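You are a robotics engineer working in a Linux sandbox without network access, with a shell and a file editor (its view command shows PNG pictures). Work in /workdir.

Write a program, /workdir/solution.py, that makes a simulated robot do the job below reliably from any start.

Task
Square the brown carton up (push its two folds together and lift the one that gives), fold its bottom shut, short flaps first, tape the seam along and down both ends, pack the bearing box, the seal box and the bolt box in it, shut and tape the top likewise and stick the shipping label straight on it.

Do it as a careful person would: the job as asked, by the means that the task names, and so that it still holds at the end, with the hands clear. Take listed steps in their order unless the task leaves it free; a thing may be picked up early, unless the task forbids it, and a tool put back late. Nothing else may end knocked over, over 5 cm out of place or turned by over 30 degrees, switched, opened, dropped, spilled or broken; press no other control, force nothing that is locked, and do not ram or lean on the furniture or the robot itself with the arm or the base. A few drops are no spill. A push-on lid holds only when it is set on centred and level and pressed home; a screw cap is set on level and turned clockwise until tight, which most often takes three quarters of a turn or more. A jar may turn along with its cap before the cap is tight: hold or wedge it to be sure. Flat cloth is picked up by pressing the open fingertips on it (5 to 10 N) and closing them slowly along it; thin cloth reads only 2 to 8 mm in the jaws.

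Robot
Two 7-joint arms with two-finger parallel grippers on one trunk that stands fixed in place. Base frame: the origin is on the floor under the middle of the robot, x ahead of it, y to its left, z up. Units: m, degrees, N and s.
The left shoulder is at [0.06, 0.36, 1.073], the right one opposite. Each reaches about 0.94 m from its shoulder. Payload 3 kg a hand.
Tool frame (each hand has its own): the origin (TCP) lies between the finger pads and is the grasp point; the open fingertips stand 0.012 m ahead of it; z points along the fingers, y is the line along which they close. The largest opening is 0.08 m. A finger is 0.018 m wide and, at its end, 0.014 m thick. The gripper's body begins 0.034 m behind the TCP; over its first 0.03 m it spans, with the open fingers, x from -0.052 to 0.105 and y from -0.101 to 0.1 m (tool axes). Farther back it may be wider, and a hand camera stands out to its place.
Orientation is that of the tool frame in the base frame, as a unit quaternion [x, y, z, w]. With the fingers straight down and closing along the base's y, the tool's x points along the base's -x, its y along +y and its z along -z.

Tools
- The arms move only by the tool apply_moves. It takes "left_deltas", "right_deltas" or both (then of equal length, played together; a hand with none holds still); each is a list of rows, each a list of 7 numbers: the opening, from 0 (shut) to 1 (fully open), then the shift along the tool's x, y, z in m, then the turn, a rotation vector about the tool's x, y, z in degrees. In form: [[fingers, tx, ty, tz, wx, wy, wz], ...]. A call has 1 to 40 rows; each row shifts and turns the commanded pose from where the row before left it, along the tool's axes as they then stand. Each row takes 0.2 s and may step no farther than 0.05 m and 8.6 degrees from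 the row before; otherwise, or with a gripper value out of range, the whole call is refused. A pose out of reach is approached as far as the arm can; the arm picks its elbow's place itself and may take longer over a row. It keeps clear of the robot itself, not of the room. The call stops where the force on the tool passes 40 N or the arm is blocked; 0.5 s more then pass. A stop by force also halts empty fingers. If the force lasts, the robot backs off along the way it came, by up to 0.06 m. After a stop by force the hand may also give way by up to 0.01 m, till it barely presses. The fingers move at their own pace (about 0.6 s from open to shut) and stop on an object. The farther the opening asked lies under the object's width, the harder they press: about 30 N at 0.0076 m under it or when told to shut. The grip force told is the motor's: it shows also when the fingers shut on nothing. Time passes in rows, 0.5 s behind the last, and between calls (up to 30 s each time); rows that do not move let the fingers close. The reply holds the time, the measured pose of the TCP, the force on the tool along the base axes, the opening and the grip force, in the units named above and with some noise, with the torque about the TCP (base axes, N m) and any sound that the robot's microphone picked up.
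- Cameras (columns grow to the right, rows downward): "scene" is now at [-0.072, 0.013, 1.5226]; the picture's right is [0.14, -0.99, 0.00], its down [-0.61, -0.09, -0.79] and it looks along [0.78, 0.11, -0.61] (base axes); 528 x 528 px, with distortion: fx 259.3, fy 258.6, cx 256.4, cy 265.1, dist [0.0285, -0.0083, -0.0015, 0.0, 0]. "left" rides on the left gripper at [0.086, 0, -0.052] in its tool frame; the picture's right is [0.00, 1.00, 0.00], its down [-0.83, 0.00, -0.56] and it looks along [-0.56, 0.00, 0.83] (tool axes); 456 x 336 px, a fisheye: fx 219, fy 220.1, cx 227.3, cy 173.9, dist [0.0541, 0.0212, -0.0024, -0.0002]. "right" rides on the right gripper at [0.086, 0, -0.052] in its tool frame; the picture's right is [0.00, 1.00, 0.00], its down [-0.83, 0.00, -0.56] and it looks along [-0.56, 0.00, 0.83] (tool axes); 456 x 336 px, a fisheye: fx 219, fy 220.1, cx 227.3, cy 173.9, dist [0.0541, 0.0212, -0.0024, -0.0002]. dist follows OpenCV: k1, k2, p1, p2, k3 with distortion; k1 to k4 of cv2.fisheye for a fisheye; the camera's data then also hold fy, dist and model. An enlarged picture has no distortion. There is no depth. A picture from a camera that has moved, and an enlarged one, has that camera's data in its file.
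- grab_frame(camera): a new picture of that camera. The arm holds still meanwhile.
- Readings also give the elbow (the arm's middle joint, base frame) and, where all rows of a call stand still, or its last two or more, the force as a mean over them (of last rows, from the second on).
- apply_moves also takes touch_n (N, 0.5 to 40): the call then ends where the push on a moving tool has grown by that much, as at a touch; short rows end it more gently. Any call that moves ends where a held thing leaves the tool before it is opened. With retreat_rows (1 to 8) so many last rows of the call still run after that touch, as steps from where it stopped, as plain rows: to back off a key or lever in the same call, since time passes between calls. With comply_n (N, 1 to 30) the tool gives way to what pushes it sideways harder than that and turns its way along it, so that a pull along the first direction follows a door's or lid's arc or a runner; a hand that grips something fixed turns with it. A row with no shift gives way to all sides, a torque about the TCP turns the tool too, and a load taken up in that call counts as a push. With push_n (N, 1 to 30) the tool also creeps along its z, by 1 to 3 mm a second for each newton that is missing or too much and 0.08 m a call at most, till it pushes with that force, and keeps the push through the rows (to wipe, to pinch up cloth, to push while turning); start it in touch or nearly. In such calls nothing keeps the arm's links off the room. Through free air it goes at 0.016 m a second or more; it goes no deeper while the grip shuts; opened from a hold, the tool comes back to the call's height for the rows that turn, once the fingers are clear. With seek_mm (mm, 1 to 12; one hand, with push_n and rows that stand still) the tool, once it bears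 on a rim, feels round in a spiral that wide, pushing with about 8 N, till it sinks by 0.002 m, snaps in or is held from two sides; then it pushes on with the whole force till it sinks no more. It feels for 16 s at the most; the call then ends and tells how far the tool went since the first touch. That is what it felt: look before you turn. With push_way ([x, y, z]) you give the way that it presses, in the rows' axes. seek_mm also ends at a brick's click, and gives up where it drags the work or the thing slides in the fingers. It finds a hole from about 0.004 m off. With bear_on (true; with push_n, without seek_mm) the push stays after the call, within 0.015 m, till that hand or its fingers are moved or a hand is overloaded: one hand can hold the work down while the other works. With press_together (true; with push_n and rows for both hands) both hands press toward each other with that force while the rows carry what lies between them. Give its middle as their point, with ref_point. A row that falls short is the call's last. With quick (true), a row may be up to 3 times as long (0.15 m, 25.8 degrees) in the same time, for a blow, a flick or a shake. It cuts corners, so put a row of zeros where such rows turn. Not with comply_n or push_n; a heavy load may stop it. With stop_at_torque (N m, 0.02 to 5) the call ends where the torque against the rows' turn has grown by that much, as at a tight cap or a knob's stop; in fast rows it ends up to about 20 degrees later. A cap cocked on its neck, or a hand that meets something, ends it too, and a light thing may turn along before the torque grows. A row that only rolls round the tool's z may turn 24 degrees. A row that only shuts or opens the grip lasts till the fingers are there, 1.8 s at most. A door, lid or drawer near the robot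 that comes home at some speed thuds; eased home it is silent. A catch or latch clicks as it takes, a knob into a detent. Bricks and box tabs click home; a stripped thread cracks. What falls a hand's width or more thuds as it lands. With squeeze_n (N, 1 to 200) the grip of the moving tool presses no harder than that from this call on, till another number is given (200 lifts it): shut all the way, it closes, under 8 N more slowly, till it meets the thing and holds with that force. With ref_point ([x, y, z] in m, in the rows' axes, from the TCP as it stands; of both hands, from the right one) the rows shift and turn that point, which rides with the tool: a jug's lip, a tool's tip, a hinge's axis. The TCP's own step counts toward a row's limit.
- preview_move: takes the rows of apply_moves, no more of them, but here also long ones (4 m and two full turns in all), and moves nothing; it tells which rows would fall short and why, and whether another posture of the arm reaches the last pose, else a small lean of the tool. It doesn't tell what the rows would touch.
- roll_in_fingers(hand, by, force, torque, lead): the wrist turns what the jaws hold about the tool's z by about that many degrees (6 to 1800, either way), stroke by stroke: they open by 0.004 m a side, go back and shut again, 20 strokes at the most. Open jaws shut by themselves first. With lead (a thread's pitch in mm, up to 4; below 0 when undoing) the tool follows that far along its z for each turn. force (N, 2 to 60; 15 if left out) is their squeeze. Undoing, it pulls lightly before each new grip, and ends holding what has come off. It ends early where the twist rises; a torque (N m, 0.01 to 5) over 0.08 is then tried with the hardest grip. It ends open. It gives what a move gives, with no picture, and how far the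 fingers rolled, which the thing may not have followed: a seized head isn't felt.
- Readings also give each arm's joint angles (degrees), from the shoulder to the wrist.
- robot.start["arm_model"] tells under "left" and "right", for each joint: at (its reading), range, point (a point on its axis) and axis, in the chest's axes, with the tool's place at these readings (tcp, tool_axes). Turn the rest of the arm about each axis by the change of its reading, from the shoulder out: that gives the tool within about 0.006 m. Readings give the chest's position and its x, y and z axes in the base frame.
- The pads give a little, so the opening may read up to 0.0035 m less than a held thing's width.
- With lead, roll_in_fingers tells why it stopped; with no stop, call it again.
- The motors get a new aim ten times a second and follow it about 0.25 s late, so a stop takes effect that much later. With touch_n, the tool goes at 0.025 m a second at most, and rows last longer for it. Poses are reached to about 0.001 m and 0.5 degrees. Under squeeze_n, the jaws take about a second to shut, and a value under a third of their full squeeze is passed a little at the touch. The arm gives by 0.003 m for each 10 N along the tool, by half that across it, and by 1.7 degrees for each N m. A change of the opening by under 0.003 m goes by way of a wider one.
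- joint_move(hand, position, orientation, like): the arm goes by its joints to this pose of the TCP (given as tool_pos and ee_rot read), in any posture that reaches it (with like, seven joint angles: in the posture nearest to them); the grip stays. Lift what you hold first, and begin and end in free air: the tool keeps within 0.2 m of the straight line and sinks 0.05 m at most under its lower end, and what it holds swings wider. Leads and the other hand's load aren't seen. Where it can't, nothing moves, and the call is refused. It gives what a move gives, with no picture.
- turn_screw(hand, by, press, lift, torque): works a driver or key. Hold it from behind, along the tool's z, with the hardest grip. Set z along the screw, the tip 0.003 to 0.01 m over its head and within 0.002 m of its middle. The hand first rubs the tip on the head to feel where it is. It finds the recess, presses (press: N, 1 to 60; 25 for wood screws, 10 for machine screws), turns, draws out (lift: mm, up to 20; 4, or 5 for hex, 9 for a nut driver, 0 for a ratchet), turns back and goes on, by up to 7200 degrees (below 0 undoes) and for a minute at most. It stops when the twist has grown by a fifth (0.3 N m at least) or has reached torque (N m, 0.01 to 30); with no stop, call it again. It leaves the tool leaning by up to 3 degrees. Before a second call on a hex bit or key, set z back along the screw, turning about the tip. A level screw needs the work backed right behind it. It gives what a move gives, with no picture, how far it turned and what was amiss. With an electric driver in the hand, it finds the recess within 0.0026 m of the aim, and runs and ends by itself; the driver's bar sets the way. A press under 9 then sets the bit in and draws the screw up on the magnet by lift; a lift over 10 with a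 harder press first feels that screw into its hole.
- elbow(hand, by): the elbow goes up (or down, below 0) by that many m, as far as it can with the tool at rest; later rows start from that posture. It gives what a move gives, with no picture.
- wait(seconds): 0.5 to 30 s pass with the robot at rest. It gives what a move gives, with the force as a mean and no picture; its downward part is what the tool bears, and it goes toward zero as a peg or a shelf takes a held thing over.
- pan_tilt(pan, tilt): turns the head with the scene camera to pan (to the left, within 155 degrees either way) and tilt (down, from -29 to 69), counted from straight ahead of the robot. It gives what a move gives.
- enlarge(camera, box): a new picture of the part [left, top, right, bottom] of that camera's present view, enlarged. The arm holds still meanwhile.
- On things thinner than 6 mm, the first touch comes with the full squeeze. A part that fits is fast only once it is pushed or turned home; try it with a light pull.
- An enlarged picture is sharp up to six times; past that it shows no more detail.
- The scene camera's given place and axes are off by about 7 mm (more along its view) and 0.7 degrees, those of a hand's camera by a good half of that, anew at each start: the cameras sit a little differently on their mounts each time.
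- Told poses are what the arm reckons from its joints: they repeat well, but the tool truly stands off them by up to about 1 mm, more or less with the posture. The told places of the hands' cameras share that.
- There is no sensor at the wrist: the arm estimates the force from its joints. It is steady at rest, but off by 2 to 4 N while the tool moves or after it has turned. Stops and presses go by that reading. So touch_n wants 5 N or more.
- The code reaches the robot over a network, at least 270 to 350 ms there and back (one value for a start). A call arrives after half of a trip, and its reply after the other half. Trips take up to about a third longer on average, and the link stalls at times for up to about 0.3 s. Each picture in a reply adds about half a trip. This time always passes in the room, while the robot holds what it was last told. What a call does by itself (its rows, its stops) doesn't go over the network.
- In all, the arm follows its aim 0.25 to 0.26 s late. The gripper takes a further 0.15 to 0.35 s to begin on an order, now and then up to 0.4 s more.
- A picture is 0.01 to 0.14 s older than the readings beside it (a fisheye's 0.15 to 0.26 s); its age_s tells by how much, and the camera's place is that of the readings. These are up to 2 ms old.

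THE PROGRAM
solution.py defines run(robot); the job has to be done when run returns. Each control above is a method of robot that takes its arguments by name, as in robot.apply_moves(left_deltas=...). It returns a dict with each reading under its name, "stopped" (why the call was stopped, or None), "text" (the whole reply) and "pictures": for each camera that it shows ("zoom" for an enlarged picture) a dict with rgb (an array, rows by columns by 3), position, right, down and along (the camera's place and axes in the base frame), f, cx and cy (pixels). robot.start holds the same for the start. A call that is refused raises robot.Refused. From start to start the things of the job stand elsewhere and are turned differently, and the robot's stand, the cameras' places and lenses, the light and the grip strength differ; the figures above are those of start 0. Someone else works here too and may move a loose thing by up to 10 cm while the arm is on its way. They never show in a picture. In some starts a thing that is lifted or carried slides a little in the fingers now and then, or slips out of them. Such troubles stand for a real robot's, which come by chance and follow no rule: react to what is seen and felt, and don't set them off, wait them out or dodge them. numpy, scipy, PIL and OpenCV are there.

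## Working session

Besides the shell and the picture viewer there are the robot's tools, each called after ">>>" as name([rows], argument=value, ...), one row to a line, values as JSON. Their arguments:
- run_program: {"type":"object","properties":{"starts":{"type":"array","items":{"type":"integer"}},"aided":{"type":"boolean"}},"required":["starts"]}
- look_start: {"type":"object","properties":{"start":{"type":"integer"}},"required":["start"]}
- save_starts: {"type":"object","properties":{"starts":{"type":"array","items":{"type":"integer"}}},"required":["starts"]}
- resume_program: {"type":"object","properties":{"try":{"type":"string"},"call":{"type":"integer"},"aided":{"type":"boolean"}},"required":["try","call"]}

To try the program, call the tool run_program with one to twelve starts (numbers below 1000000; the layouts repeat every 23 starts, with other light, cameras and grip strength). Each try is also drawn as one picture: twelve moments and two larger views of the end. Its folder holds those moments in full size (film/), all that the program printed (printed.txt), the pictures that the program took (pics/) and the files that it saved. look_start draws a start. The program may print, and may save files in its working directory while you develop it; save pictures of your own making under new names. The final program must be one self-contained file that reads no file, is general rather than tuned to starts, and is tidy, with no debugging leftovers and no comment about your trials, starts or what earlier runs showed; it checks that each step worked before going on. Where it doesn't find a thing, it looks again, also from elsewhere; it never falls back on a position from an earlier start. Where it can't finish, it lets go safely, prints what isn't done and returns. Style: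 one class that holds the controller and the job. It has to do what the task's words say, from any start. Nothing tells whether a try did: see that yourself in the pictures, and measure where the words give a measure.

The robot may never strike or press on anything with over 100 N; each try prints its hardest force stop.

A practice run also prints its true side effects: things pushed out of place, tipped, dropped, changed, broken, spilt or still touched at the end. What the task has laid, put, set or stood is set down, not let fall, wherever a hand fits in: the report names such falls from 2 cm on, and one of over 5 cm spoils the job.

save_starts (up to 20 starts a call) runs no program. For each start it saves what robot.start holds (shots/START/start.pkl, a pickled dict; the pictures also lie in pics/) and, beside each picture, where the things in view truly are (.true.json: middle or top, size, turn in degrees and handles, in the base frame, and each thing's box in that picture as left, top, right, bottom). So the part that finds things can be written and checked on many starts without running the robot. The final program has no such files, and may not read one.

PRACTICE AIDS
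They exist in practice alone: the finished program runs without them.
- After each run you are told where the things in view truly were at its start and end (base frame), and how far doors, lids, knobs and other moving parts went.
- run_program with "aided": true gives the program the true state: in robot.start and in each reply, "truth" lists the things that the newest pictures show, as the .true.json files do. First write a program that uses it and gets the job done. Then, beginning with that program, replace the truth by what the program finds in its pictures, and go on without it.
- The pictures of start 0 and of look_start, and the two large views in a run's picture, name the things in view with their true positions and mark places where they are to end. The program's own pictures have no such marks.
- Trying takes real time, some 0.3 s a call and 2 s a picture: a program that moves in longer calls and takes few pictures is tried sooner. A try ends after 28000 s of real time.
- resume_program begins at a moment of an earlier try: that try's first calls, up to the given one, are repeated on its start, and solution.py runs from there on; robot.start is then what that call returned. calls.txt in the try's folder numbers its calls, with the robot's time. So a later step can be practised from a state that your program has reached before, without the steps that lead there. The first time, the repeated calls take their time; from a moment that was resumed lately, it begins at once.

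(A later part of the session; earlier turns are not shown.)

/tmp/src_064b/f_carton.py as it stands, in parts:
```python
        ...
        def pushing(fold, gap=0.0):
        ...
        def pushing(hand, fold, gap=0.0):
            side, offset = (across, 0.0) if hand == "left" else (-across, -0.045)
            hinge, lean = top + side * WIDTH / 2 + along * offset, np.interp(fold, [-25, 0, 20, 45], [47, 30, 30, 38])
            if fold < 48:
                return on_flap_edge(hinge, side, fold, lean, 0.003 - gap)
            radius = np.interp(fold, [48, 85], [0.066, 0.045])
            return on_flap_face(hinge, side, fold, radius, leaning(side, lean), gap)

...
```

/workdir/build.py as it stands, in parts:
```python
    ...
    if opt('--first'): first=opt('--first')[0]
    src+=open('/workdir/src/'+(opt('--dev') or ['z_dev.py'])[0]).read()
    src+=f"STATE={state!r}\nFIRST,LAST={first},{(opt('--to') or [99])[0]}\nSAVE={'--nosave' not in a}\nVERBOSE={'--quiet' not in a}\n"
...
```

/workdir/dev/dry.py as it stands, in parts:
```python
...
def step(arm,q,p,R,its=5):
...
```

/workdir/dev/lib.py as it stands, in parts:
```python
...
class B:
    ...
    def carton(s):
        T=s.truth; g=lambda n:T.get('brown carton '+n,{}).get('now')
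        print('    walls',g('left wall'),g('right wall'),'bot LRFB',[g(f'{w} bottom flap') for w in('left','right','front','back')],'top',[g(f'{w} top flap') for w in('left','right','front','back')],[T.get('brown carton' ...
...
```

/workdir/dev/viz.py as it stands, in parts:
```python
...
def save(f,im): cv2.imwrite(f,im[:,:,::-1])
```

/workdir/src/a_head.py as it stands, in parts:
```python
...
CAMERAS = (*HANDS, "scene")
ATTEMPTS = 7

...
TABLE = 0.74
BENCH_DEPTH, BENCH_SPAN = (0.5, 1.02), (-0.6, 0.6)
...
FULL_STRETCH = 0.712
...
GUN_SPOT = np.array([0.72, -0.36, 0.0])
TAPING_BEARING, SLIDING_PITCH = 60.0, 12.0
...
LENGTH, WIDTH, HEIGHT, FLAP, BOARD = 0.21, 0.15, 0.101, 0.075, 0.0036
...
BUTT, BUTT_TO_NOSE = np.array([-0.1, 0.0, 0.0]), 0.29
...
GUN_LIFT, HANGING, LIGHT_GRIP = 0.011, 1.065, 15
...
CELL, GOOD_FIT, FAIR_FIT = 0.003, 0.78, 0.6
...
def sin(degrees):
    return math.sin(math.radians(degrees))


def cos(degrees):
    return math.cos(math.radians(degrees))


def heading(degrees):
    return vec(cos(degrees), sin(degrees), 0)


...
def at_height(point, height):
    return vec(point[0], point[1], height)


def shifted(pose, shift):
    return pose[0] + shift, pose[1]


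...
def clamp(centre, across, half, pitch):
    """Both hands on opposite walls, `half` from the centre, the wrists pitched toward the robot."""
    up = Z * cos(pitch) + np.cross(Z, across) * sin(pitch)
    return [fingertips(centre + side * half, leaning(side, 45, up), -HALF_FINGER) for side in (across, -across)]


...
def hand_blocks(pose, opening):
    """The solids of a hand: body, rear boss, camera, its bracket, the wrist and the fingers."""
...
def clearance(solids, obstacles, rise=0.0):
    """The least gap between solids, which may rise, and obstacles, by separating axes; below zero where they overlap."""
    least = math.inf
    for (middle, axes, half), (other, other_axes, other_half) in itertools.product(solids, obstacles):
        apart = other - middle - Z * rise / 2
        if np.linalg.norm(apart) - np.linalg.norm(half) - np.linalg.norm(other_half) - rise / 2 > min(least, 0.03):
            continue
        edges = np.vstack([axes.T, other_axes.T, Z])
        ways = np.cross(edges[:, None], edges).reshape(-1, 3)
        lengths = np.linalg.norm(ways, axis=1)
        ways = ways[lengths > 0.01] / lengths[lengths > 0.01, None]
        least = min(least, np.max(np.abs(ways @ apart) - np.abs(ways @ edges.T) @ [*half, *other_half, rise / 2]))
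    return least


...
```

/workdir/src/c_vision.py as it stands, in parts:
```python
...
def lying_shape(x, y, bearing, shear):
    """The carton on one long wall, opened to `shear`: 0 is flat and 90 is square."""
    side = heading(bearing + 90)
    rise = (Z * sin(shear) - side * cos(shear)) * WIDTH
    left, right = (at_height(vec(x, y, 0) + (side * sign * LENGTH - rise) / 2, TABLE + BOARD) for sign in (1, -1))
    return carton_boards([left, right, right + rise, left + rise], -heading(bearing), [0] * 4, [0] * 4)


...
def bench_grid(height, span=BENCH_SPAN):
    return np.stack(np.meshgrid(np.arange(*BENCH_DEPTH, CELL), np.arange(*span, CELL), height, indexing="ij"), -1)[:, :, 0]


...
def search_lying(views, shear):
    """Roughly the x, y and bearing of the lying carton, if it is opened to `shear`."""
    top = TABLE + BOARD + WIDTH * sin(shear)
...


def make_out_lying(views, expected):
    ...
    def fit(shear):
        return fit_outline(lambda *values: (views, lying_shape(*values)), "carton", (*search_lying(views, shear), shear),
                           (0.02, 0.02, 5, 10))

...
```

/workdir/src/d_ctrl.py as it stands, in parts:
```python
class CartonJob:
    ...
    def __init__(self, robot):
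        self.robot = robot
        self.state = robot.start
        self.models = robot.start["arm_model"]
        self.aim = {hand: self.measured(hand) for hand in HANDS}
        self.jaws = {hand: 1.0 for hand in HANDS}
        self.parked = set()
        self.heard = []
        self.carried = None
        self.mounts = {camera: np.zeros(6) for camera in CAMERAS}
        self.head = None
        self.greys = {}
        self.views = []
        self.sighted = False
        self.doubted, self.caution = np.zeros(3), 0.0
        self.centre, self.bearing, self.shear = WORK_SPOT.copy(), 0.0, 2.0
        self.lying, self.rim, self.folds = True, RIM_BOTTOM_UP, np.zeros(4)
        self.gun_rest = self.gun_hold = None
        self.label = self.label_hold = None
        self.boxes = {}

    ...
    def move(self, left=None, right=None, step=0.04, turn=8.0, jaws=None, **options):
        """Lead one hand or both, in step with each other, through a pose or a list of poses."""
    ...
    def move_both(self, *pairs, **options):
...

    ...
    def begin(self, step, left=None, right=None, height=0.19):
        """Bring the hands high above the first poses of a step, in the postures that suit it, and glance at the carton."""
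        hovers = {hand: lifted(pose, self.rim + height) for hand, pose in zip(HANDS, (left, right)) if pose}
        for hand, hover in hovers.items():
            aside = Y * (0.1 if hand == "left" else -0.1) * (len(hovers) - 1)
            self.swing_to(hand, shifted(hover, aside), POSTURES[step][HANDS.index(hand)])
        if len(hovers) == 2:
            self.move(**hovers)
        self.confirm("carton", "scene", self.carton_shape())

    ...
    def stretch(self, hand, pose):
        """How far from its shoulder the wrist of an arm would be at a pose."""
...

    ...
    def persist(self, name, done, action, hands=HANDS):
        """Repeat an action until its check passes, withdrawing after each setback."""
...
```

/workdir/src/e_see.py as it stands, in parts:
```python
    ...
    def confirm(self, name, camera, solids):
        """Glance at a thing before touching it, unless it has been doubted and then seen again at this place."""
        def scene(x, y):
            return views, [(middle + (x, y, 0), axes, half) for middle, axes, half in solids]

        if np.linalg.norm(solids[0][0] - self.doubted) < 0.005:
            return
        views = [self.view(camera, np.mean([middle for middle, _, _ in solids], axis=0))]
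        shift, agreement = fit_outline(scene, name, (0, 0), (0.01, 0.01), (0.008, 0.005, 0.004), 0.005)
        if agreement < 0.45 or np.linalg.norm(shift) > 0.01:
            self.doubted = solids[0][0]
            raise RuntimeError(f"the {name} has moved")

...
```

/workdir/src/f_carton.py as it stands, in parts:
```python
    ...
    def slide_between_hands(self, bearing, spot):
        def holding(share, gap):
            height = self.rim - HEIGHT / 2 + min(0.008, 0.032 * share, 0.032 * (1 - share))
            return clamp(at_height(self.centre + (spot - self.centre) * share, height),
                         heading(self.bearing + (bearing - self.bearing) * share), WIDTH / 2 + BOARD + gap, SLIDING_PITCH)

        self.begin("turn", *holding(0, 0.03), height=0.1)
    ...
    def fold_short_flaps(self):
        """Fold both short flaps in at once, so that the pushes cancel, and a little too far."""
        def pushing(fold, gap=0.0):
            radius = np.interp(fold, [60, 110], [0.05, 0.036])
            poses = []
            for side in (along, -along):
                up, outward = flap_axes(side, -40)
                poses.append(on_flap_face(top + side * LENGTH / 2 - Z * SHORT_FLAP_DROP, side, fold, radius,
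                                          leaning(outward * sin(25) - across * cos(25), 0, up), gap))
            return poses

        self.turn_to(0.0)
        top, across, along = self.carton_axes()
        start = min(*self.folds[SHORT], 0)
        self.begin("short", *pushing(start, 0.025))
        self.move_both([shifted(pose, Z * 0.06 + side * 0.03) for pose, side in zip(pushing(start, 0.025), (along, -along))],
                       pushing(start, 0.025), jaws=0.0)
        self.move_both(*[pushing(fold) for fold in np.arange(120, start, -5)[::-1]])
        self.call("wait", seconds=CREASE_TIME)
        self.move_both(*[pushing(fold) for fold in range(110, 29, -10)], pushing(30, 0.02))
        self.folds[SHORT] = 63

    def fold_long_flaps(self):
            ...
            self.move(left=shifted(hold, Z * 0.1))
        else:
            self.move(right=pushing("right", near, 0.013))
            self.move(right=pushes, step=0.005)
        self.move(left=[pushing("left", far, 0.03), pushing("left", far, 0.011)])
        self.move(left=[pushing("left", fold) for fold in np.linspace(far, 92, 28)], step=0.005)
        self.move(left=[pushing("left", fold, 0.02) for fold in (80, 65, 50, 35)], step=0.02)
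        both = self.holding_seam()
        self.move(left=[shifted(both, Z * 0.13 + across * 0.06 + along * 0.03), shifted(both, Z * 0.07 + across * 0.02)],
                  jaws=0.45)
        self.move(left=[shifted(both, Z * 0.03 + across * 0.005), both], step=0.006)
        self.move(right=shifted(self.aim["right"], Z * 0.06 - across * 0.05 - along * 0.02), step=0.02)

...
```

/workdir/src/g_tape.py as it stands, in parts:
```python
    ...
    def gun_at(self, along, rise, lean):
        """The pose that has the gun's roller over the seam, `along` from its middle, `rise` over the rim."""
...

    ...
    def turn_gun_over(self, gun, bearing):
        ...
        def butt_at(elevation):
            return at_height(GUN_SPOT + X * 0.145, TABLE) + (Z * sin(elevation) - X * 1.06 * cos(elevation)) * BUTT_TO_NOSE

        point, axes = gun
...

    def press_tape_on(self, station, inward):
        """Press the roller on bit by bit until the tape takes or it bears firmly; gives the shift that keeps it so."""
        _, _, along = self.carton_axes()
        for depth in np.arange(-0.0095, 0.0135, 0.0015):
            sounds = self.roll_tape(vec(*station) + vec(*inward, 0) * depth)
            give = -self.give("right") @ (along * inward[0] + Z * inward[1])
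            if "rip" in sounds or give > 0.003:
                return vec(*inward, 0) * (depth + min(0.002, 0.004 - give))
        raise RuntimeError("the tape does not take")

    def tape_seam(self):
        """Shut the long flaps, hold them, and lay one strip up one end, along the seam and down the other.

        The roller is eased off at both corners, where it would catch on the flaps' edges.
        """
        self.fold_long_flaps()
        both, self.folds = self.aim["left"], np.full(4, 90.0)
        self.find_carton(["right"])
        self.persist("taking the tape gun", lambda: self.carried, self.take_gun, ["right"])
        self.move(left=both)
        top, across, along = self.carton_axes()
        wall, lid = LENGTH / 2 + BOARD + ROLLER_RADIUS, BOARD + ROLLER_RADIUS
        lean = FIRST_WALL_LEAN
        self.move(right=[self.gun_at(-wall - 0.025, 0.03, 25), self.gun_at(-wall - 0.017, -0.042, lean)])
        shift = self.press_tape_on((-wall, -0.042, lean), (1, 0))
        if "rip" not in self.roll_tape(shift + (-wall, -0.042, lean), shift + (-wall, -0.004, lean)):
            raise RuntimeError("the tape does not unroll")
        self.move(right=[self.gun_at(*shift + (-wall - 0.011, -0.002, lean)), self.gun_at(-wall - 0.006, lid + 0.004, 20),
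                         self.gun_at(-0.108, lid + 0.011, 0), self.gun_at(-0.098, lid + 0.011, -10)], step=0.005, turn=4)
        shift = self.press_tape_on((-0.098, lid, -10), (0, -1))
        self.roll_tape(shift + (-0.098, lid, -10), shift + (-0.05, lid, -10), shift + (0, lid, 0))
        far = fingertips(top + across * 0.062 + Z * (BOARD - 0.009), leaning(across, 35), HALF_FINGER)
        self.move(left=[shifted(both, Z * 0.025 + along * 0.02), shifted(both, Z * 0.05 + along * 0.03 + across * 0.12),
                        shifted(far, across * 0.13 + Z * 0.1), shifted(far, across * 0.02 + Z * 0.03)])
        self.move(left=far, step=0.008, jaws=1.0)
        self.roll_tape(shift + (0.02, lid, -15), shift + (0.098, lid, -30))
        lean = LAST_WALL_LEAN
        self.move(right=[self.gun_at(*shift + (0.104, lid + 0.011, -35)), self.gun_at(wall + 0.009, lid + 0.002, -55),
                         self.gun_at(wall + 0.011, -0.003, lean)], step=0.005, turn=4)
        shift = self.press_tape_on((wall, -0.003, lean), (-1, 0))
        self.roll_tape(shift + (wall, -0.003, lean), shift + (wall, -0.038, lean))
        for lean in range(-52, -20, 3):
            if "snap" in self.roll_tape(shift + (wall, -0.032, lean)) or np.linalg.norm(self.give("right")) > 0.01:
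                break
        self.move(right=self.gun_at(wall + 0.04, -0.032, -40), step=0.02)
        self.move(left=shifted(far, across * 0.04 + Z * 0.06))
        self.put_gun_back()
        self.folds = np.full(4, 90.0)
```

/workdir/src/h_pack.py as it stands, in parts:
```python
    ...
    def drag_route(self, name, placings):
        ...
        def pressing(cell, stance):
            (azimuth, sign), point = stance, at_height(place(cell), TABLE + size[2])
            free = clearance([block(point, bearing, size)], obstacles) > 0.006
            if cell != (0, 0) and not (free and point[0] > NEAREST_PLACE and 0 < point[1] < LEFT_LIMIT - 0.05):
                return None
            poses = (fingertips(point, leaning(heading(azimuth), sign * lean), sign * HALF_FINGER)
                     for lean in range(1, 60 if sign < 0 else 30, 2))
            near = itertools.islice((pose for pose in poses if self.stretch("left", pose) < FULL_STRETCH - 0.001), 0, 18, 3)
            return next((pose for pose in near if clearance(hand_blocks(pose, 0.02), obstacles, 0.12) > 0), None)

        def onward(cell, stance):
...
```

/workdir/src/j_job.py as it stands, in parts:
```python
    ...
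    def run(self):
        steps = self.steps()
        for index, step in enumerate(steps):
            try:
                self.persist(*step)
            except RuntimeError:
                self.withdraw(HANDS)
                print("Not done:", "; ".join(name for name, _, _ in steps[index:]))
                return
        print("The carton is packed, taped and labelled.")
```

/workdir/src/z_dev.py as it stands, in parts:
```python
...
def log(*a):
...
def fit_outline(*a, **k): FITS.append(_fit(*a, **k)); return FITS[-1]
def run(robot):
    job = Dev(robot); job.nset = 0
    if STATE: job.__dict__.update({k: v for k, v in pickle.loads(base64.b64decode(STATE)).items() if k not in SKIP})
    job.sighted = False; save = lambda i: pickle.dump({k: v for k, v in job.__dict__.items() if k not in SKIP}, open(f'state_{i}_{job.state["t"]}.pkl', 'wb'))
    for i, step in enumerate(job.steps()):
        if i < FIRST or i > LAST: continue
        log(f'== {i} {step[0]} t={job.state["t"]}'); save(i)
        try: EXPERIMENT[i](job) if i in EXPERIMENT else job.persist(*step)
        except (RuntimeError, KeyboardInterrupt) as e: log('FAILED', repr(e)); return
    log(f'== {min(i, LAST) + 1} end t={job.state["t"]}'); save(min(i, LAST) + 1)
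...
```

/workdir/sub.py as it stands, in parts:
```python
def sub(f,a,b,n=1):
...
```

```bash
cd /workdir; cat > /tmp/e.py <<'E'
from sub import *
sub('d_ctrl.py','''                    self.doubted, self.caution = np.zeros(3), 0.0
''','')
sub('d_ctrl.py','self.doubted, self.caution = np.zeros(3), 0.0','self.doubted, self.caution = [], 0.0')
sub('j_job.py','''            try:
                self.persist(*step)''','''            self.doubted, self.caution = [], 0.0
            try:
                self.persist(*step)''')
sub('z_dev.py',"log(f'== {i} {step[0]} t={job.state[\"t\"]}'); save(i)","log(f'== {i} {step[0]} t={job.state[\"t\"]}'); job.doubted, job.caution = [], 0.0; save(i)")
sub('e_see.py','if np.linalg.norm(solids[0][0] - self.doubted) < 0.005:','if any(np.linalg.norm(solids[0][0] - place) < 0.005 for place in self.doubted):')
sub('e_see.py','self.doubted = solids[0][0]','self.doubted.append(solids[0][0])')
sub('a_head.py','"""The least gap between solids, which may rise, and obstacles, by separating axes; below zero where they overlap."""','"""The least gap between solids, which may rise, and obstacles, by separating axes; below zero if they overlap."""')
sub('c_vision.py','''    return np.stack(np.meshgrid(np.arange(*BENCH_DEPTH, CELL), np.arange(*span, CELL), height, indexing="ij"), -1)[:, :, 0]''','''    x, y = np.meshgrid(np.arange(*BENCH_DEPTH, CELL), np.arange(*span, CELL), indexing="ij")
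    return np.stack([x, y, np.full_like(x, height)], -1)''')
sub('c_vision.py','''        return fit_outline(lambda *values: (views, lying_shape(*values)), "carton", (*search_lying(views, shear), shear),
                           (0.02, 0.02, 5, 10))''','''        return fit_outline(lambda *values: (views, lying_shape(*values)), "carton",
                           (*search_lying(views, shear), shear), (0.02, 0.02, 5, 10))''')
sub('d_ctrl.py','"""Bring the hands high above the first poses of a step, in the postures that suit it, and glance at the carton."""','"""Bring the hands high above the first poses of a step, in postures that suit it, and glance at the carton."""')
sub('f_carton.py','''            return clamp(at_height(self.centre + (spot - self.centre) * share, height),
                         heading(self.bearing + (bearing - self.bearing) * share), WIDTH / 2 + BOARD + gap, SLIDING_PITCH)
''','''            across = heading(self.bearing + (bearing - self.bearing) * share)
            return clamp(at_height(self.centre + (spot - self.centre) * share, height), across,
                         WIDTH / 2 + BOARD + gap, SLIDING_PITCH)
''')
sub('f_carton.py','''        self.begin("short", *pushing(start, 0.025))
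        self.move_both([shifted(pose, Z * 0.06 + side * 0.03) for pose, side in zip(pushing(start, 0.025), (along, -along))],
                       pushing(start, 0.025), jaws=0.0)
''','''        ready = pushing(start, 0.025)
        self.begin("short", *ready)
        self.move_both([shifted(pose, Z * 0.06 + side * 0.03) for pose, side in zip(ready, (along, -along))],
                       ready, jaws=0.0)
''')
sub('f_carton.py','''        self.move(left=[shifted(both, Z * 0.13 + across * 0.06 + along * 0.03), shifted(both, Z * 0.07 + across * 0.02)],
                  jaws=0.45)''','''        self.move(left=[shifted(both, Z * 0.13 + across * 0.06 + along * 0.03),
                        shifted(both, Z * 0.07 + across * 0.02)], jaws=0.45)''')
sub('g_tape.py','''            return at_height(GUN_SPOT + X * 0.145, TABLE) + (Z * sin(elevation) - X * 1.06 * cos(elevation)) * BUTT_TO_NOSE
''','''            nose = at_height(GUN_SPOT + X * 0.145, TABLE)
            return nose + (Z * sin(elevation) - X * 1.06 * cos(elevation)) * BUTT_TO_NOSE
''')
sub('g_tape.py','''        self.move(right=[self.gun_at(*shift + (-wall - 0.011, -0.002, lean)), self.gun_at(-wall - 0.006, lid + 0.004, 20),
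                         self.gun_at(-0.108, lid + 0.011, 0), self.gun_at(-0.098, lid + 0.011, -10)], step=0.005, turn=4)
''','''        self.round_corner(shift + (-wall - 0.011, -0.002, lean), (-wall - 0.006, lid + 0.004, 20),
                          (-0.108, lid + 0.011, 0), (-0.098, lid + 0.011, -10))
''')
sub('g_tape.py','''        self.move(right=[self.gun_at(*shift + (0.104, lid + 0.011, -35)), self.gun_at(wall + 0.009, lid + 0.002, -55),
                         self.gun_at(wall + 0.011, -0.003, lean)], step=0.005, turn=4)
''','''        self.round_corner(shift + (0.104, lid + 0.011, -35), (wall + 0.009, lid + 0.002, -55),
                          (wall + 0.011, -0.003, lean))
''')
sub('g_tape.py','''    def press_tape_on(self''','''    def round_corner(self, *stations):
        """Lead the gun through stations off the carton, as its roller would catch on the flaps' edges."""
        self.move(right=[self.gun_at(*station) for station in stations], step=0.005, turn=4)

    def press_tape_on(self''')
sub('g_tape.py','''down the other.

        The roller is eased off at both corners, where it would catch on the flaps' edges.
        """''','''down the other."""''')
sub('h_pack.py','''            near = itertools.islice((pose for pose in poses if self.stretch("left", pose) < FULL_STRETCH - 0.001), 0, 18, 3)
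            return next((pose for pose in near if clearance(hand_blocks(pose, 0.02), obstacles, 0.12) > 0), None)
''','''            near = (pose for pose in poses if self.stretch("left", pose) < FULL_STRETCH - 0.001)
            return next((pose for pose in itertools.islice(near, 0, 18, 3)
                         if clearance(hand_blocks(pose, 0.02), obstacles, 0.12) > 0), None)
''')
sub('a_head.py','ATTEMPTS = 7','ATTEMPTS = 8')
E
PYTHONPATH=. python3 /tmp/e.py; awk 'length>120{print FILENAME":"FNR": "length}' src/[a-k]_*.py; cat dry.sh; timeout 500 ./dry.sh 2>&1 | grep -v "plan\|SEE\|CONF" | cut -c1-170 | tail -32
```

```text
#!/bin/bash
cd /tmp; rm -f log.txt; python3 - "$@" <<'P'
import sys,runpy; sys.path.insert(0,'/workdir/dev'); import dry, numpy as np
G=runpy.run_path('/workdir/solution.py'); Dev=G['Dev']; G=Dev.move.__globals__; globals().update({k:v for k,v in G.items() if k[0]!='_'}); r=dry.Dry(); r.pan_tilt=lambda **k:r.reply(); r.grab_frame=lambda **k:dict(r.reply(),pictures={'scene':0}); G['optics']=lambda *a:0; Dev.roll_tape=lambda s,*a:CartonJob.roll_tape(s,*a)+['rip']
Dev.give=lambda s,h:np.array([0,.005 if h=='left' else -.005,0])
def pto(s,st,inw): s.roll_tape(np.array(st)+np.array([*inw,0])*0.005); return np.array([*inw,0])*0.005
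Dev.press_tape_on=pto; Dev.is_taped=lambda s:0; Dev.confirm=lambda *a:None; Dev.view=lambda *a:None; Dev.gun_in_hand=lambda s:(np.zeros(3),rotation(Y,float(os.environ.get("PITCH",0)))@GUN_IN_TOOL); G["search_lying"]=lambda *a:(.66,0,0); Dev.label_in_hand=lambda s:s.label_hold
def find(s,name,hands,mo):
    if os.environ.get('ALT'):
        it=iter((0,0,0,1)); CartonJob.find(s,name,hands,lambda v:(0,next(it)))
    if name=='carton': return (*s.centre[:2],s.bearing,s.shear,*([] if s.lying else s.folds))
    return {'tape gun':eval(os.environ.get('GUN','(.724,-.379,10,0)')),'label':(.815,.335,0),'bearing box':(.65,.34,87),'seal box':(.66,.24,87),'bolt box':(.91,.175,87) if not hasattr(s,'dragged') else (.8,.17,87)}[name]
Dev.find=find; G['fit_outline']=lambda *a,**k:(FITS.append((np.ones(21),1)),FITS[-1])[1]
def persist(s,name,done,action,hands=HANDS):
    if name.startswith('squaring'):
        s.centre=vec(.7,0,0); s.bearing=10; s.park(); s.square_up(); s.centre=WORK_SPOT.copy(); s.bearing=0; s.park(); s.square_up(); s.park(); s.square_up(); s.park(); return
    if name.startswith('sliding'):
        c={k:v.cell_contents for k,v in zip(done.__code__.co_freevars,done.__closure__)}
        if not done(): action(); s.centre,s.bearing=c['spot'].copy(),c['bearing']; s.find_carton()
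        return
    if name.startswith('packing'): r.held=BOXES[name[12:]][1]
    if not s.lying and hands==HANDS: s.find_carton()
    action(); r.held=.022
    if name.startswith('turning'): s.bearing=90
    if name.startswith('sticking'): s.park()
Dev.persist=persist; db=Dev.drag_box
def drag(s,*a): db(s,*a); s.dragged=1
Dev.drag_box=drag
try: G['run'](r)
finally: print(open('log.txt').read())
P
Traceback (most recent call last):
  File "<stdin>", line 2, in <module>
KeyError: 'Dev'
```

```bash
cd /workdir; ./build.py; timeout 500 ./dry.sh 2>&1 | grep -v "plan\|SEE\|CONF" | cut -c1-150 | grep -v "^ *HANDS" | awk '/^==|FAIL|SETB|Error|Trace|take_gun|pick_gun|lay_gun|pack_box/' | tail -32
```

```text
== 0 calibrating the cameras t=0
== 1 setting the carton up t=9.400000000000002
== 2 folding the short bottom flaps t=89.70000000000041
== 3 shutting and taping the bottom t=115.80000000000058
lay_gun_down:1421    marg L41(j2) R11(j5) q4 72/91 q6 72/40 ely 0.37 gap 158 err 0 | [-16,58,57,72,-11,72,-91] [-22,50,24,91,-26,52,4] hh inf
== 4 putting the tape gun back t=309.19999999999294
== 5 turning the carton upright t=324.39999999999236
== 6 spreading the top flaps t=364.2999999999906
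== 7 spreading the top flaps t=387.6999999999896
== 8 packing the bearing box t=410.49999999998863
pack_box:1618        marg L55(j2) R51(j4) q4 112/123 q6 66/67 ely 0.47 gap 476 err 0 | [-38,44,51,112,-70,66,-41] [-6,-7,2,123,8,67,-115] hh inf
pack_box:1620        marg L47(j2) R51(j4) q4 109/123 q6 63/67 ely 0.47 gap 508 err 0 | [-34,52,46,109,-76,63,-37] [-6,-7,2,123,8,67,-115] hh inf
pack_box:1624        marg L47(j2) R51(j4) q4 109/123 q6 63/67 ely 0.47 gap 528 err 0 | [-34,52,46,109,-76,63,-37] [-6,-7,2,123,8,67,-115] hh inf
pack_box:1627        marg L48(j2) R51(j4) q4 109/123 q6 63/67 ely 0.47 gap 523 err 0 | [-35,49,47,110,-74,64,-38] [-6,-7,2,123,8,67,-115] hh inf
pack_box:1628        marg L39(j2) R51(j4) q4 54/123 q6 65/67 ely 0.47 gap 105 err 0 | [16,60,52,54,-58,104,-35] [-6,-7,2,123,8,67,-115] hh inf
== 9 packing the seal box t=438.89999999998736
== 10 packing the bolt box t=467.0999999999861
pack_box:1618        marg L18(j2) R51(j4) q4 53/123 q6 89/67 ely 0.35 gap 369 err 0 | [-12,81,70,55,-83,89,-52] [-6,-7,2,123,8,67,-115] hh inf
pack_box:1620        marg L12(j2) R51(j4) q4 51/123 q6 84/67 ely 0.35 gap 401 err 0 | [-10,87,67,51,-86,84,-52] [-6,-7,2,123,8,67,-115] hh inf
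pack_box:1624        marg L12(j2) R51(j4) q4 51/123 q6 84/67 ely 0.34 gap 422 err 0 | [-10,87,67,51,-86,84,-52] [-6,-7,2,123,8,67,-115] hh inf
pack_box:1627        marg L13(j2) R51(j4) q4 52/123 q6 85/67 ely 0.34 gap 415 err 0 | [-11,85,68,53,-85,86,-52] [-6,-7,2,123,8,67,-115] hh inf
pack_box:1628        marg L17(j2) R51(j4) q4 50/123 q6 88/67 ely 0.35 gap 141 err 0 | [0,69,78,65,-74,103,-28] [-6,-7,2,123,8,67,-115] hh inf
pack_box:1631        marg L15(j2) R51(j4) q4 66/123 q6 88/67 ely 0.29 gap 170 err 0 | [1,84,69,66,-82,88,-25] [-6,-7,2,123,8,67,-115] hh inf
pack_box:1632        marg L15(j2) R51(j4) q4 66/123 q6 88/67 ely 0.28 gap 204 err 0 | [1,84,69,66,-82,88,-25] [-6,-7,2,123,8,67,-115] hh inf
pack_box:1634        marg L17(j2) R51(j4) q4 65/123 q6 89/67 ely 0.29 gap 141 err 0 | [0,69,78,65,-74,103,-28] [-6,-7,2,123,8,67,-115] hh inf
== 11 raising the long top flaps t=507.79999999998427
== 12 folding the short top flaps t=516.4999999999847
== 13 shutting and taping the top t=555.6999999999881
lay_gun_down:1421    marg L35(j2) R13(j5) q4 74/91 q6 66/40 ely 0.38 gap 157 err 0 | [-16,64,57,74,-16,66,-92] [-20,49,21,91,-23,51,2] hh inf
== 14 sticking the label on t=751.3000000000185
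== 15 putting the tape gun back t=819.6000000000283
== 16 end t=831.6000000000292
```

>>> run_program(starts=[32,52,69,70,71,72,73,74,75,76,77,78], aided=true)

```text
start 32: the program ran to its end; ended at 1463 s after 639 calls; force stops 0; side effects: none; picture: runs/068_start32/film.png
truly, at the start (base frame, m): brown carton middle [0.73, 0.06, 0.742], turned -90.0 degrees; bearing box middle [0.65, 0.34, 0.752], turned -93.0 degrees; brown carton inside top [0.685, 0.06, 0.818], turned -90.0 degrees; seal box middle [0.66, 0.24, 0.75], turned -86.0 degrees; bolt box middle [0.91, 0.175, 0.757], turned -93.0 degrees; shipping label middle [0.815, 0.335, 0.815], turned -90.0 degrees; brown carton back bottom flap middle [0.641, -0.09, 0.751], turned to 0.0 degrees (shut 90.0, open 0.0); brown carton right bottom flap middle [0.645, -0.12, 0.744], turned to -0.0 degrees (shut 90.0, open 0.0); label feeder middle [0.841, 0.335, 0.777], turned -90.0 degrees; brown carton front bottom flap middle [0.641, 0.06, 0.742], turned to 0.0 degrees (shut 90.0, open 0.0); brown carton left bottom flap middle [0.645, 0.09, 0.748], turned to 0.0 degrees (shut 90.0, open 0.0); brown carton back wall middle [0.73, -0.09, 0.751], turned to 178.0 degrees (shut 90.0, open 0.0); brown carton left wall middle [0.73, 0.09, 0.748], turned to 2.0 degrees (shut 90.0, open 0.0)
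truly, at the end (base frame, m): brown carton middle [0.625, -0.131, 0.792], turned 150.0 degrees; shipping label middle [0.676, -0.034, 0.845], turned -121.0 degrees; brown carton left top flap middle [0.72, -0.099, 0.839], turned to 89.7 degrees (shut 90.0, open 0.0); brown carton front top flap middle [0.645, -0.098, 0.843], turned to 90.0 degrees (shut 90.0, open 0.0); brown carton right top flap middle [0.603, -0.027, 0.839], turned to 89.7 degrees (shut 90.0, open 0.0); brown carton back top flap middle [0.678, -0.028, 0.843], turned to 90.0 degrees (shut 90.0, open 0.0); brown carton left wall middle [0.754, -0.116, 0.792], turned to 87.5 degrees (shut 90.0, open 0.0); brown carton right wall middle [0.569, -0.009, 0.792], turned to 87.5 degrees (shut 90.0, open 0.0); brown carton back wall middle [0.697, 0.005, 0.792], turned to 92.5 degrees (shut 90.0, open 0.0); blue tape gun middle [0.746, -0.355, 0.769], turned 13.0 degrees
truly, parts that move: brown carton back bottom flap turns from 90 (shut) to 0 (open) degrees: 0 at the start, 0 to 90.3 on the way, 90 at the end; brown carton right bottom flap turns from 90 (shut) to 0 (open) degrees: -0 at the start, -0 to 108.4 on the way, 89.7 at the end; brown carton front bottom flap turns from 90 (shut) to 0 (open) degrees: 0 at the start, 0 to 90.4 on the way, 89.9 at the end; brown carton left bottom flap turns from 90 (shut) to 0 (open) degrees: 0 at the start, 0 to 110.4 on the way, 89.7 at the end; brown carton back wall turns from 90 (shut) to 0 (open) degrees: 178 at the start, 45 to 178 on the way, 92.5 at the end; brown carton left wall turns from 90 (shut) to 0 (open) degrees: 2 at the start, 2 to 135 on the way, 87.5 at the end; brown carton back top flap turns from 90 (shut) to 0 (open) degrees: 0 at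 the start, -78.4 to 90.3 on the way, 90 at the end; brown carton left top flap turns from 90 (shut) to 0 (open) degrees: 0 at the start, -75.3 to 107.9 on the way, 89.7 at the end
Setback in shutting and taping the bottom: a pose was out of reach

start 52: the program ran to its end; ended at 1228 s after 532 calls; force stops 0; side effects: none; picture: runs/068_start52/film.png
truly, at the start (base frame, m): brown carton middle [0.667, 0.03, 0.742], turned -77.0 degrees; bearing box middle [0.671, 0.323, 0.752], turned -65.0 degrees; brown carton inside top [0.624, 0.019, 0.818], turned -77.0 degrees; seal box middle [0.788, 0.245, 0.75], turned -123.0 degrees; bolt box middle [0.917, 0.19, 0.757], turned -104.0 degrees; shipping label middle [0.787, 0.388, 0.815], turned -85.0 degrees; brown carton back bottom flap middle [0.615, -0.137, 0.751], turned to 0.0 degrees (shut 90.0, open 0.0); brown carton back wall middle [0.702, -0.116, 0.751], turned to 178.0 degrees (shut 90.0, open 0.0); brown carton back top flap middle [0.788, -0.096, 0.751], turned to 0.0 degrees (shut 90.0, open 0.0); brown carton front bottom flap middle [0.581, 0.009, 0.742], turned to 0.0 degrees (shut 90.0, open 0.0); brown carton left bottom flap middle [0.578, 0.039, 0.748], turned to 0.0 degrees (shut 90.0, open 0.0); brown carton left wall middle [0.66, 0.059, 0.748], turned to 2.0 degrees (shut 90.0, open 0.0); blue tape gun middle [0.801, -0.372, 0.769], turned 24.0 degrees; brown carton front top flap middle [0.754, 0.05, 0.742], turned to 0.0 degrees (shut 90.0, open 0.0); brown carton left top flap middle [0.743, 0.079, 0.748], turned to 0.0 degrees (shut 90.0, open 0.0); label feeder middle [0.813, 0.39, 0.777], turned -85.0 degrees
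truly, at the end (base frame, m): brown carton middle [0.624, -0.131, 0.793], turned 150.0 degrees; shipping label middle [0.676, -0.034, 0.845], turned -122.0 degrees; brown carton left top flap middle [0.718, -0.099, 0.839], turned to 89.7 degrees (shut 90.0, open 0.0); brown carton right top flap middle [0.601, -0.027, 0.839], turned to 89.7 degrees (shut 90.0, open 0.0); brown carton front top flap middle [0.643, -0.098, 0.843], turned to 90.0 degrees (shut 90.0, open 0.0); brown carton back top flap middle [0.676, -0.028, 0.843], turned to 90.0 degrees (shut 90.0, open 0.0); brown carton right wall middle [0.567, -0.009, 0.792], turned to 87.5 degrees (shut 90.0, open 0.0); brown carton left wall middle [0.752, -0.117, 0.792], turned to 87.5 degrees (shut 90.0, open 0.0); brown carton back wall middle [0.695, 0.005, 0.792], turned to 92.5 degrees (shut 90.0, open 0.0); blue tape gun middle [0.803, -0.373, 0.769], turned 25.0 degrees
truly, parts that move: brown carton back bottom flap turns from 90 (shut) to 0 (open) degrees: 0 at the start, -0.2 to 90.3 on the way, 89.9 at the end; brown carton back wall turns from 90 (shut) to 0 (open) degrees: 178 at the start, 45 to 178 on the way, 92.5 at the end; brown carton back top flap turns from 90 (shut) to 0 (open) degrees: 0 at the start, -77.8 to 90.3 on the way, 90 at the end; brown carton front bottom flap turns from 90 (shut) to 0 (open) degrees: 0 at the start, -0.1 to 90.4 on the way, 89.9 at the end; brown carton left bottom flap turns from 90 (shut) to 0 (open) degrees: 0 at the start, 0 to 108.3 on the way, 89.7 at the end; brown carton left wall turns from 90 (shut) to 0 (open) degrees: 2 at the start, 2 to 135 on the way, 87.5 at the end; brown carton front top flap turns from 90 (shut) to 0 (open) degrees: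 0 at the start, -78.1 to 90.4 on the way, 90 at the end; brown carton left top flap turns from 90 (shut) to 0 (open) degrees: 0 at the start, -75.2 to 106.8 on the way, 89.7 at the end

start 69: the program ran to its end; ended at 1200 s after 538 calls; force stops 0; side effects: none; picture: runs/068_start69/film.png
truly, at the start (base frame, m): brown carton middle [0.674, 0.072, 0.742], turned -89.0 degrees; bearing box middle [0.608, 0.34, 0.752], turned -78.0 degrees; brown carton inside top [0.63, 0.071, 0.818], turned -89.0 degrees; seal box middle [0.603, 0.251, 0.75], turned -85.0 degrees; bolt box middle [0.924, 0.163, 0.757], turned -101.0 degrees; shipping label middle [0.768, 0.316, 0.815], turned -56.0 degrees; brown carton back bottom flap middle [0.589, -0.08, 0.751], turned to 0.0 degrees (shut 90.0, open 0.0); brown carton back wall middle [0.678, -0.078, 0.751], turned to 178.0 degrees (shut 90.0, open 0.0); brown carton back top flap middle [0.766, -0.076, 0.751], turned to 0.0 degrees (shut 90.0, open 0.0); brown carton front bottom flap middle [0.585, 0.07, 0.742], turned to 0.0 degrees (shut 90.0, open 0.0); label feeder middle [0.79, 0.33, 0.777], turned -56.0 degrees; brown carton left bottom flap middle [0.589, 0.1, 0.748], turned to 0.0 degrees (shut 90.0, open 0.0); brown carton left wall middle [0.674, 0.102, 0.748], turned to 2.0 degrees (shut 90.0, open 0.0); brown carton front top flap middle [0.763, 0.074, 0.742], turned to 0.0 degrees (shut 90.0, open 0.0); brown carton left top flap middle [0.758, 0.104, 0.748], turned to 0.0 degrees (shut 90.0, open 0.0)
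truly, at the end (base frame, m): brown carton middle [0.624, -0.13, 0.793], turned 149.0 degrees; shipping label middle [0.675, -0.031, 0.845], turned -121.0 degrees; brown carton left top flap middle [0.719, -0.099, 0.839], turned to 89.7 degrees (shut 90.0, open 0.0); brown carton right top flap middle [0.602, -0.026, 0.839], turned to 89.7 degrees (shut 90.0, open 0.0); brown carton front top flap middle [0.644, -0.097, 0.843], turned to 90.0 degrees (shut 90.0, open 0.0); brown carton back top flap middle [0.678, -0.028, 0.843], turned to 90.0 degrees (shut 90.0, open 0.0); brown carton right wall middle [0.569, -0.008, 0.792], turned to 87.6 degrees (shut 90.0, open 0.0); brown carton left wall middle [0.753, -0.117, 0.792], turned to 87.6 degrees (shut 90.0, open 0.0); brown carton back wall middle [0.697, 0.005, 0.792], turned to 92.4 degrees (shut 90.0, open 0.0); blue tape gun middle [0.857, -0.37, 0.769], turned 2.0 degrees
truly, parts that move: brown carton back bottom flap turns from 90 (shut) to 0 (open) degrees: 0 at the start, 0 to 90.3 on the way, 89.9 at the end; brown carton back wall turns from 90 (shut) to 0 (open) degrees: 178 at the start, 45 to 178 on the way, 92.4 at the end; brown carton back top flap turns from 90 (shut) to 0 (open) degrees: 0 at the start, -78.1 to 90.3 on the way, 90 at the end; brown carton front bottom flap turns from 90 (shut) to 0 (open) degrees: 0 at the start, 0 to 90.4 on the way, 89.9 at the end; brown carton left bottom flap turns from 90 (shut) to 0 (open) degrees: 0 at the start, 0 to 110.7 on the way, 89.7 at the end; brown carton left wall turns from 90 (shut) to 0 (open) degrees: 2 at the start, 2 to 135 on the way, 87.6 at the end; brown carton front top flap turns from 90 (shut) to 0 (open) degrees: 0 at the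 start, -78 to 90.4 on the way, 90 at the end; brown carton left top flap turns from 90 (shut) to 0 (open) degrees: 0 at the start, -74.8 to 107.8 on the way, 89.7 at the end
Setback in shutting and taping the bottom: joint_move was refused: it found no way there; nothing moved

start 70: the program ran to its end; ended at 1169 s after 518 calls; force stops 0; side effects: none; picture: runs/068_start70/film.png
truly, at the start (base frame, m): brown carton middle [0.667, 0.077, 0.742], turned -89.0 degrees; bearing box middle [0.609, 0.339, 0.752], turned -65.0 degrees; brown carton inside top [0.622, 0.076, 0.818], turned -89.0 degrees; seal box middle [0.66, 0.25, 0.75], turned -120.0 degrees; bolt box middle [0.894, 0.223, 0.757], turned -91.0 degrees; shipping label middle [0.788, 0.394, 0.815], turned -128.0 degrees; brown carton back bottom flap middle [0.581, -0.075, 0.751], turned to 0.0 degrees (shut 90.0, open 0.0); brown carton back wall middle [0.67, -0.073, 0.751], turned to 178.0 degrees (shut 90.0, open 0.0); brown carton front bottom flap middle [0.578, 0.075, 0.742], turned to 0.0 degrees (shut 90.0, open 0.0); brown carton left bottom flap middle [0.582, 0.105, 0.748], turned to 0.0 degrees (shut 90.0, open 0.0); brown carton left wall middle [0.666, 0.107, 0.748], turned to 2.0 degrees (shut 90.0, open 0.0); brown carton back top flap middle [0.758, -0.072, 0.751], turned to 0.0 degrees (shut 90.0, open 0.0); label feeder middle [0.808, 0.378, 0.777], turned -128.0 degrees; brown carton front top flap middle [0.756, 0.078, 0.742], turned to 0.0 degrees (shut 90.0, open 0.0); brown carton left top flap middle [0.751, 0.108, 0.748], turned to 0.0 degrees (shut 90.0, open 0.0)
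truly, at the end (base frame, m): brown carton middle [0.623, -0.131, 0.792], turned 150.0 degrees; shipping label middle [0.675, -0.033, 0.845], turned -121.0 degrees; brown carton left top flap middle [0.718, -0.099, 0.839], turned to 89.7 degrees (shut 90.0, open 0.0); brown carton front top flap middle [0.642, -0.098, 0.843], turned to 90.0 degrees (shut 90.0, open 0.0); brown carton right top flap middle [0.601, -0.027, 0.839], turned to 89.7 degrees (shut 90.0, open 0.0); brown carton back top flap middle [0.676, -0.028, 0.843], turned to 90.0 degrees (shut 90.0, open 0.0); brown carton left wall middle [0.751, -0.117, 0.792], turned to 87.5 degrees (shut 90.0, open 0.0); brown carton right wall middle [0.567, -0.009, 0.792], turned to 87.5 degrees (shut 90.0, open 0.0); brown carton back wall middle [0.695, 0.005, 0.792], turned to 92.5 degrees (shut 90.0, open 0.0); blue tape gun middle [0.802, -0.326, 0.769], turned 37.0 degrees
truly, parts that move: brown carton back bottom flap turns from 90 (shut) to 0 (open) degrees: 0 at the start, -0.2 to 90.3 on the way, 90 at the end; brown carton back wall turns from 90 (shut) to 0 (open) degrees: 178 at the start, 45 to 178 on the way, 92.5 at the end; brown carton front bottom flap turns from 90 (shut) to 0 (open) degrees: 0 at the start, -0.1 to 90.4 on the way, 90 at the end; brown carton left bottom flap turns from 90 (shut) to 0 (open) degrees: 0 at the start, 0 to 110.3 on the way, 89.7 at the end; brown carton left wall turns from 90 (shut) to 0 (open) degrees: 2 at the start, 2 to 135 on the way, 87.5 at the end; brown carton back top flap turns from 90 (shut) to 0 (open) degrees: 0 at the start, -78.3 to 90.3 on the way, 90 at the end; brown carton front top flap turns from 90 (shut) to 0 (open) degrees: 0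 at the start, -78.3 to 90.4 on the way, 90 at the end; brown carton left top flap turns from 90 (shut) to 0 (open) degrees: 0 at the start, -75.3 to 106.8 on the way, 89.7 at the end

start 71: the program ran to its end; ended at 1226 s after 553 calls; force stops 0; side effects: none; picture: runs/068_start71/film.png
truly, at the start (base frame, m): bearing box middle [0.654, 0.355, 0.752], turned -101.0 degrees; brown carton inside top [0.698, 0.035, 0.818], turned -102.0 degrees; seal box middle [0.601, 0.225, 0.75], turned -121.0 degrees; bolt box middle [0.922, 0.173, 0.757], turned -86.0 degrees; shipping label middle [0.788, 0.367, 0.815], turned -62.0 degrees; brown carton back bottom flap middle [0.625, -0.103, 0.751], turned to 0.0 degrees (shut 90.0, open 0.0); brown carton right bottom flap middle [0.622, -0.133, 0.744], turned to -0.0 degrees (shut 90.0, open 0.0); brown carton front bottom flap middle [0.655, 0.044, 0.742], turned to 0.0 degrees (shut 90.0, open 0.0); brown carton left bottom flap middle [0.665, 0.072, 0.748], turned to 0.0 degrees (shut 90.0, open 0.0); brown carton back wall middle [0.712, -0.121, 0.751], turned to 178.0 degrees (shut 90.0, open 0.0)
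truly, at the end (base frame, m): brown carton middle [0.625, -0.128, 0.793], turned 150.0 degrees; shipping label middle [0.677, -0.029, 0.845], turned -120.0 degrees; brown carton left top flap middle [0.719, -0.096, 0.839], turned to 89.7 degrees (shut 90.0, open 0.0); brown carton right top flap middle [0.602, -0.024, 0.839], turned to 89.7 degrees (shut 90.0, open 0.0); brown carton front top flap middle [0.644, -0.095, 0.843], turned to 90.0 degrees (shut 90.0, open 0.0); brown carton back top flap middle [0.677, -0.025, 0.843], turned to 90.0 degrees (shut 90.0, open 0.0); brown carton right wall middle [0.568, -0.006, 0.792], turned to 87.5 degrees (shut 90.0, open 0.0); brown carton left wall middle [0.753, -0.113, 0.792], turned to 87.5 degrees (shut 90.0, open 0.0); brown carton back wall middle [0.696, 0.008, 0.792], turned to 92.5 degrees (shut 90.0, open 0.0); blue tape gun middle [0.852, -0.391, 0.769], turned 4.0 degrees
truly, parts that move: brown carton back bottom flap turns from 90 (shut) to 0 (open) degrees: 0 at the start, -0.1 to 90.3 on the way, 89.9 at the end; brown carton right bottom flap turns from 90 (shut) to 0 (open) degrees: -0 at the start, -0 to 105.5 on the way, 89.7 at the end; brown carton front bottom flap turns from 90 (shut) to 0 (open) degrees: 0 at the start, 0 to 90.4 on the way, 89.9 at the end; brown carton left bottom flap turns from 90 (shut) to 0 (open) degrees: 0 at the start, 0 to 109.2 on the way, 89.7 at the end; brown carton back wall turns from 90 (shut) to 0 (open) degrees: 178 at the start, 45 to 178 on the way, 92.5 at the end; brown carton back top flap turns from 90 (shut) to 0 (open) degrees: 0 at the start, -77.3 to 90.3 on the way, 90 at the end; brown carton left wall turns from 90 (shut) to 0 (open) degrees: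 2 at the start, 2 to 135 on the way, 87.5 at the end; brown carton left top flap turns from 90 (shut) to 0 (open) degrees: 0 at the start, -74 to 106.3 on the way, 89.7 at the end
Setback in packing the bearing box: the bearing box has moved

start 72: the program ran to its end; ended at 1306 s after 568 calls; force stops 1, the hardest at 40 N; side effects: none; picture: runs/068_start72/film.png
truly, at the start (base frame, m): bearing box middle [0.669, 0.358, 0.752], turned -86.0 degrees; brown carton inside top [0.631, 0.051, 0.818], turned -98.0 degrees; seal box middle [0.623, 0.212, 0.75], turned -89.0 degrees; bolt box middle [0.901, 0.151, 0.757], turned -84.0 degrees; shipping label middle [0.76, 0.254, 0.815], turned -98.0 degrees; brown carton back bottom flap middle [0.568, -0.092, 0.751], turned to 0.0 degrees (shut 90.0, open 0.0); brown carton back wall middle [0.656, -0.103, 0.751], turned to 178.0 degrees (shut 90.0, open 0.0); brown carton back top flap middle [0.744, -0.115, 0.751], turned to 0.0 degrees (shut 90.0, open 0.0); brown carton front bottom flap middle [0.587, 0.057, 0.742], turned to 0.0 degrees (shut 90.0, open 0.0); brown carton left bottom flap middle [0.595, 0.086, 0.748], turned to 0.0 degrees (shut 90.0, open 0.0); brown carton left wall middle [0.679, 0.075, 0.748], turned to 2.0 degrees (shut 90.0, open 0.0); brown carton front top flap middle [0.764, 0.033, 0.742], turned to 0.0 degrees (shut 90.0, open 0.0); brown carton left top flap middle [0.764, 0.064, 0.748], turned to 0.0 degrees (shut 90.0, open 0.0); blue tape gun middle [0.781, -0.34, 0.769], turned 10.0 degrees; label feeder middle [0.786, 0.25, 0.777], turned -98.0 degrees
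truly, at the end (base frame, m): brown carton middle [0.622, -0.13, 0.793], turned 149.0 degrees; shipping label middle [0.674, -0.034, 0.845], turned -121.0 degrees; brown carton left top flap middle [0.717, -0.099, 0.839], turned to 89.7 degrees (shut 90.0, open 0.0); brown carton right top flap middle [0.6, -0.026, 0.839], turned to 89.7 degrees (shut 90.0, open 0.0); brown carton front top flap middle [0.642, -0.097, 0.843], turned to 90.0 degrees (shut 90.0, open 0.0); brown carton back top flap middle [0.676, -0.027, 0.843], turned to 90.0 degrees (shut 90.0, open 0.0); brown carton right wall middle [0.567, -0.008, 0.792], turned to 87.5 degrees (shut 90.0, open 0.0); brown carton left wall middle [0.751, -0.117, 0.792], turned to 87.5 degrees (shut 90.0, open 0.0); brown carton back wall middle [0.695, 0.005, 0.792], turned to 92.5 degrees (shut 90.0, open 0.0); blue tape gun middle [0.78, -0.343, 0.769], turned 11.0 degrees; label feeder middle [0.786, 0.25, 0.777], turned -98.0 degrees
truly, parts that move: brown carton back bottom flap turns from 90 (shut) to 0 (open) degrees: 0 at the start, -0.1 to 90.3 on the way, 89.9 at the end; brown carton back wall turns from 90 (shut) to 0 (open) degrees: 178 at the start, 45 to 178 on the way, 92.5 at the end; brown carton back top flap turns from 90 (shut) to 0 (open) degrees: 0 at the start, -78.6 to 90.3 on the way, 90 at the end; brown carton front bottom flap turns from 90 (shut) to 0 (open) degrees: 0 at the start, -0.1 to 90.4 on the way, 89.9 at the end; brown carton left bottom flap turns from 90 (shut) to 0 (open) degrees: 0 at the start, 0 to 111.8 on the way, 89.7 at the end; brown carton left wall turns from 90 (shut) to 0 (open) degrees: 2 at the start, 2 to 135 on the way, 87.5 at the end; brown carton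 front top flap turns from 90 (shut) to 0 (open) degrees: 0 at the start, -77.9 to 90.4 on the way, 90 at the end; brown carton left top flap turns from 90 (shut) to 0 (open) degrees: 0 at the start, -75.1 to 107.9 on the way, 89.7 at the end
Setback in packing the bolt box: stopped in row 1 (left hand): the held thing left the tool; the commanded pose is now the measured one
Setback in packing the bolt box: stopped in row 11 (left hand): the force on the tool passed its limit at 40 N (the readings are from after the stop); the commanded pose is now the measured one

start 73: the program crashed; ended at 3 s after 3 calls; force stops 0; side effects: none; picture: runs/068_start73/film.png
truly, at the start (base frame, m): brown carton middle [0.643, 0.066, 0.742], turned -90.0 degrees; bearing box middle [0.713, 0.386, 0.752], turned -73.0 degrees; brown carton inside top [0.599, 0.065, 0.818], turned -90.0 degrees; seal box middle [0.637, 0.227, 0.75], turned -79.0 degrees; bolt box middle [0.897, 0.248, 0.757], turned -80.0 degrees; shipping label middle [0.749, 0.268, 0.815], turned -100.0 degrees; brown carton back bottom flap middle [0.555, -0.085, 0.751], turned to 0.0 degrees (shut 90.0, open 0.0); brown carton front bottom flap middle [0.555, 0.065, 0.742], turned to 0.0 degrees (shut 90.0, open 0.0); brown carton left bottom flap middle [0.558, 0.095, 0.748], turned to 0.0 degrees (shut 90.0, open 0.0); brown carton back wall middle [0.644, -0.084, 0.751], turned to 178.0 degrees (shut 90.0, open 0.0); brown carton left wall middle [0.643, 0.096, 0.748], turned to 2.0 degrees (shut 90.0, open 0.0); brown carton back top flap middle [0.733, -0.084, 0.751], turned to 0.0 degrees (shut 90.0, open 0.0); brown carton front top flap middle [0.732, 0.066, 0.742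], turned to 0.0 degrees (shut 90.0, open 0.0); brown carton left top flap middle [0.728, 0.096, 0.748], turned to 0.0 degrees (shut 90.0, open 0.0); label feeder middle [0.775, 0.263, 0.777], turned -100.0 degrees
truly, at the end (base frame, m): brown carton middle [0.643, 0.066, 0.742], turned -90.0 degrees; bearing box middle [0.713, 0.386, 0.752], turned -73.0 degrees; brown carton inside top [0.599, 0.065, 0.818], turned -90.0 degrees; seal box middle [0.637, 0.227, 0.75], turned -79.0 degrees; bolt box middle [0.897, 0.248, 0.757], turned -80.0 degrees; shipping label middle [0.749, 0.268, 0.815], turned -100.0 degrees; brown carton back bottom flap middle [0.555, -0.085, 0.751], turned to 0.0 degrees (shut 90.0, open 0.0); brown carton front bottom flap middle [0.555, 0.065, 0.742], turned to 0.0 degrees (shut 90.0, open 0.0); brown carton left bottom flap middle [0.558, 0.095, 0.748], turned to 0.0 degrees (shut 90.0, open 0.0); brown carton back wall middle [0.644, -0.084, 0.751], turned to 178.0 degrees (shut 90.0, open 0.0); brown carton left wall middle [0.643, 0.096, 0.748], turned to 2.0 degrees (shut 90.0, open 0.0); label feeder middle [0.775, 0.263, 0.777], turned -100.0 degrees; brown carton back top flap middle [0.733, -0.084, 0.751], turned to 0.0 degrees (shut 90.0, open 0.0); brown carton front top flap middle [0.732, 0.066, 0.742], turned to 0.0 degrees (shut 90.0, open 0.0); brown carton left top flap middle [0.728, 0.096, 0.748], turned to 0.0 degrees (shut 90.0, open 0.0)
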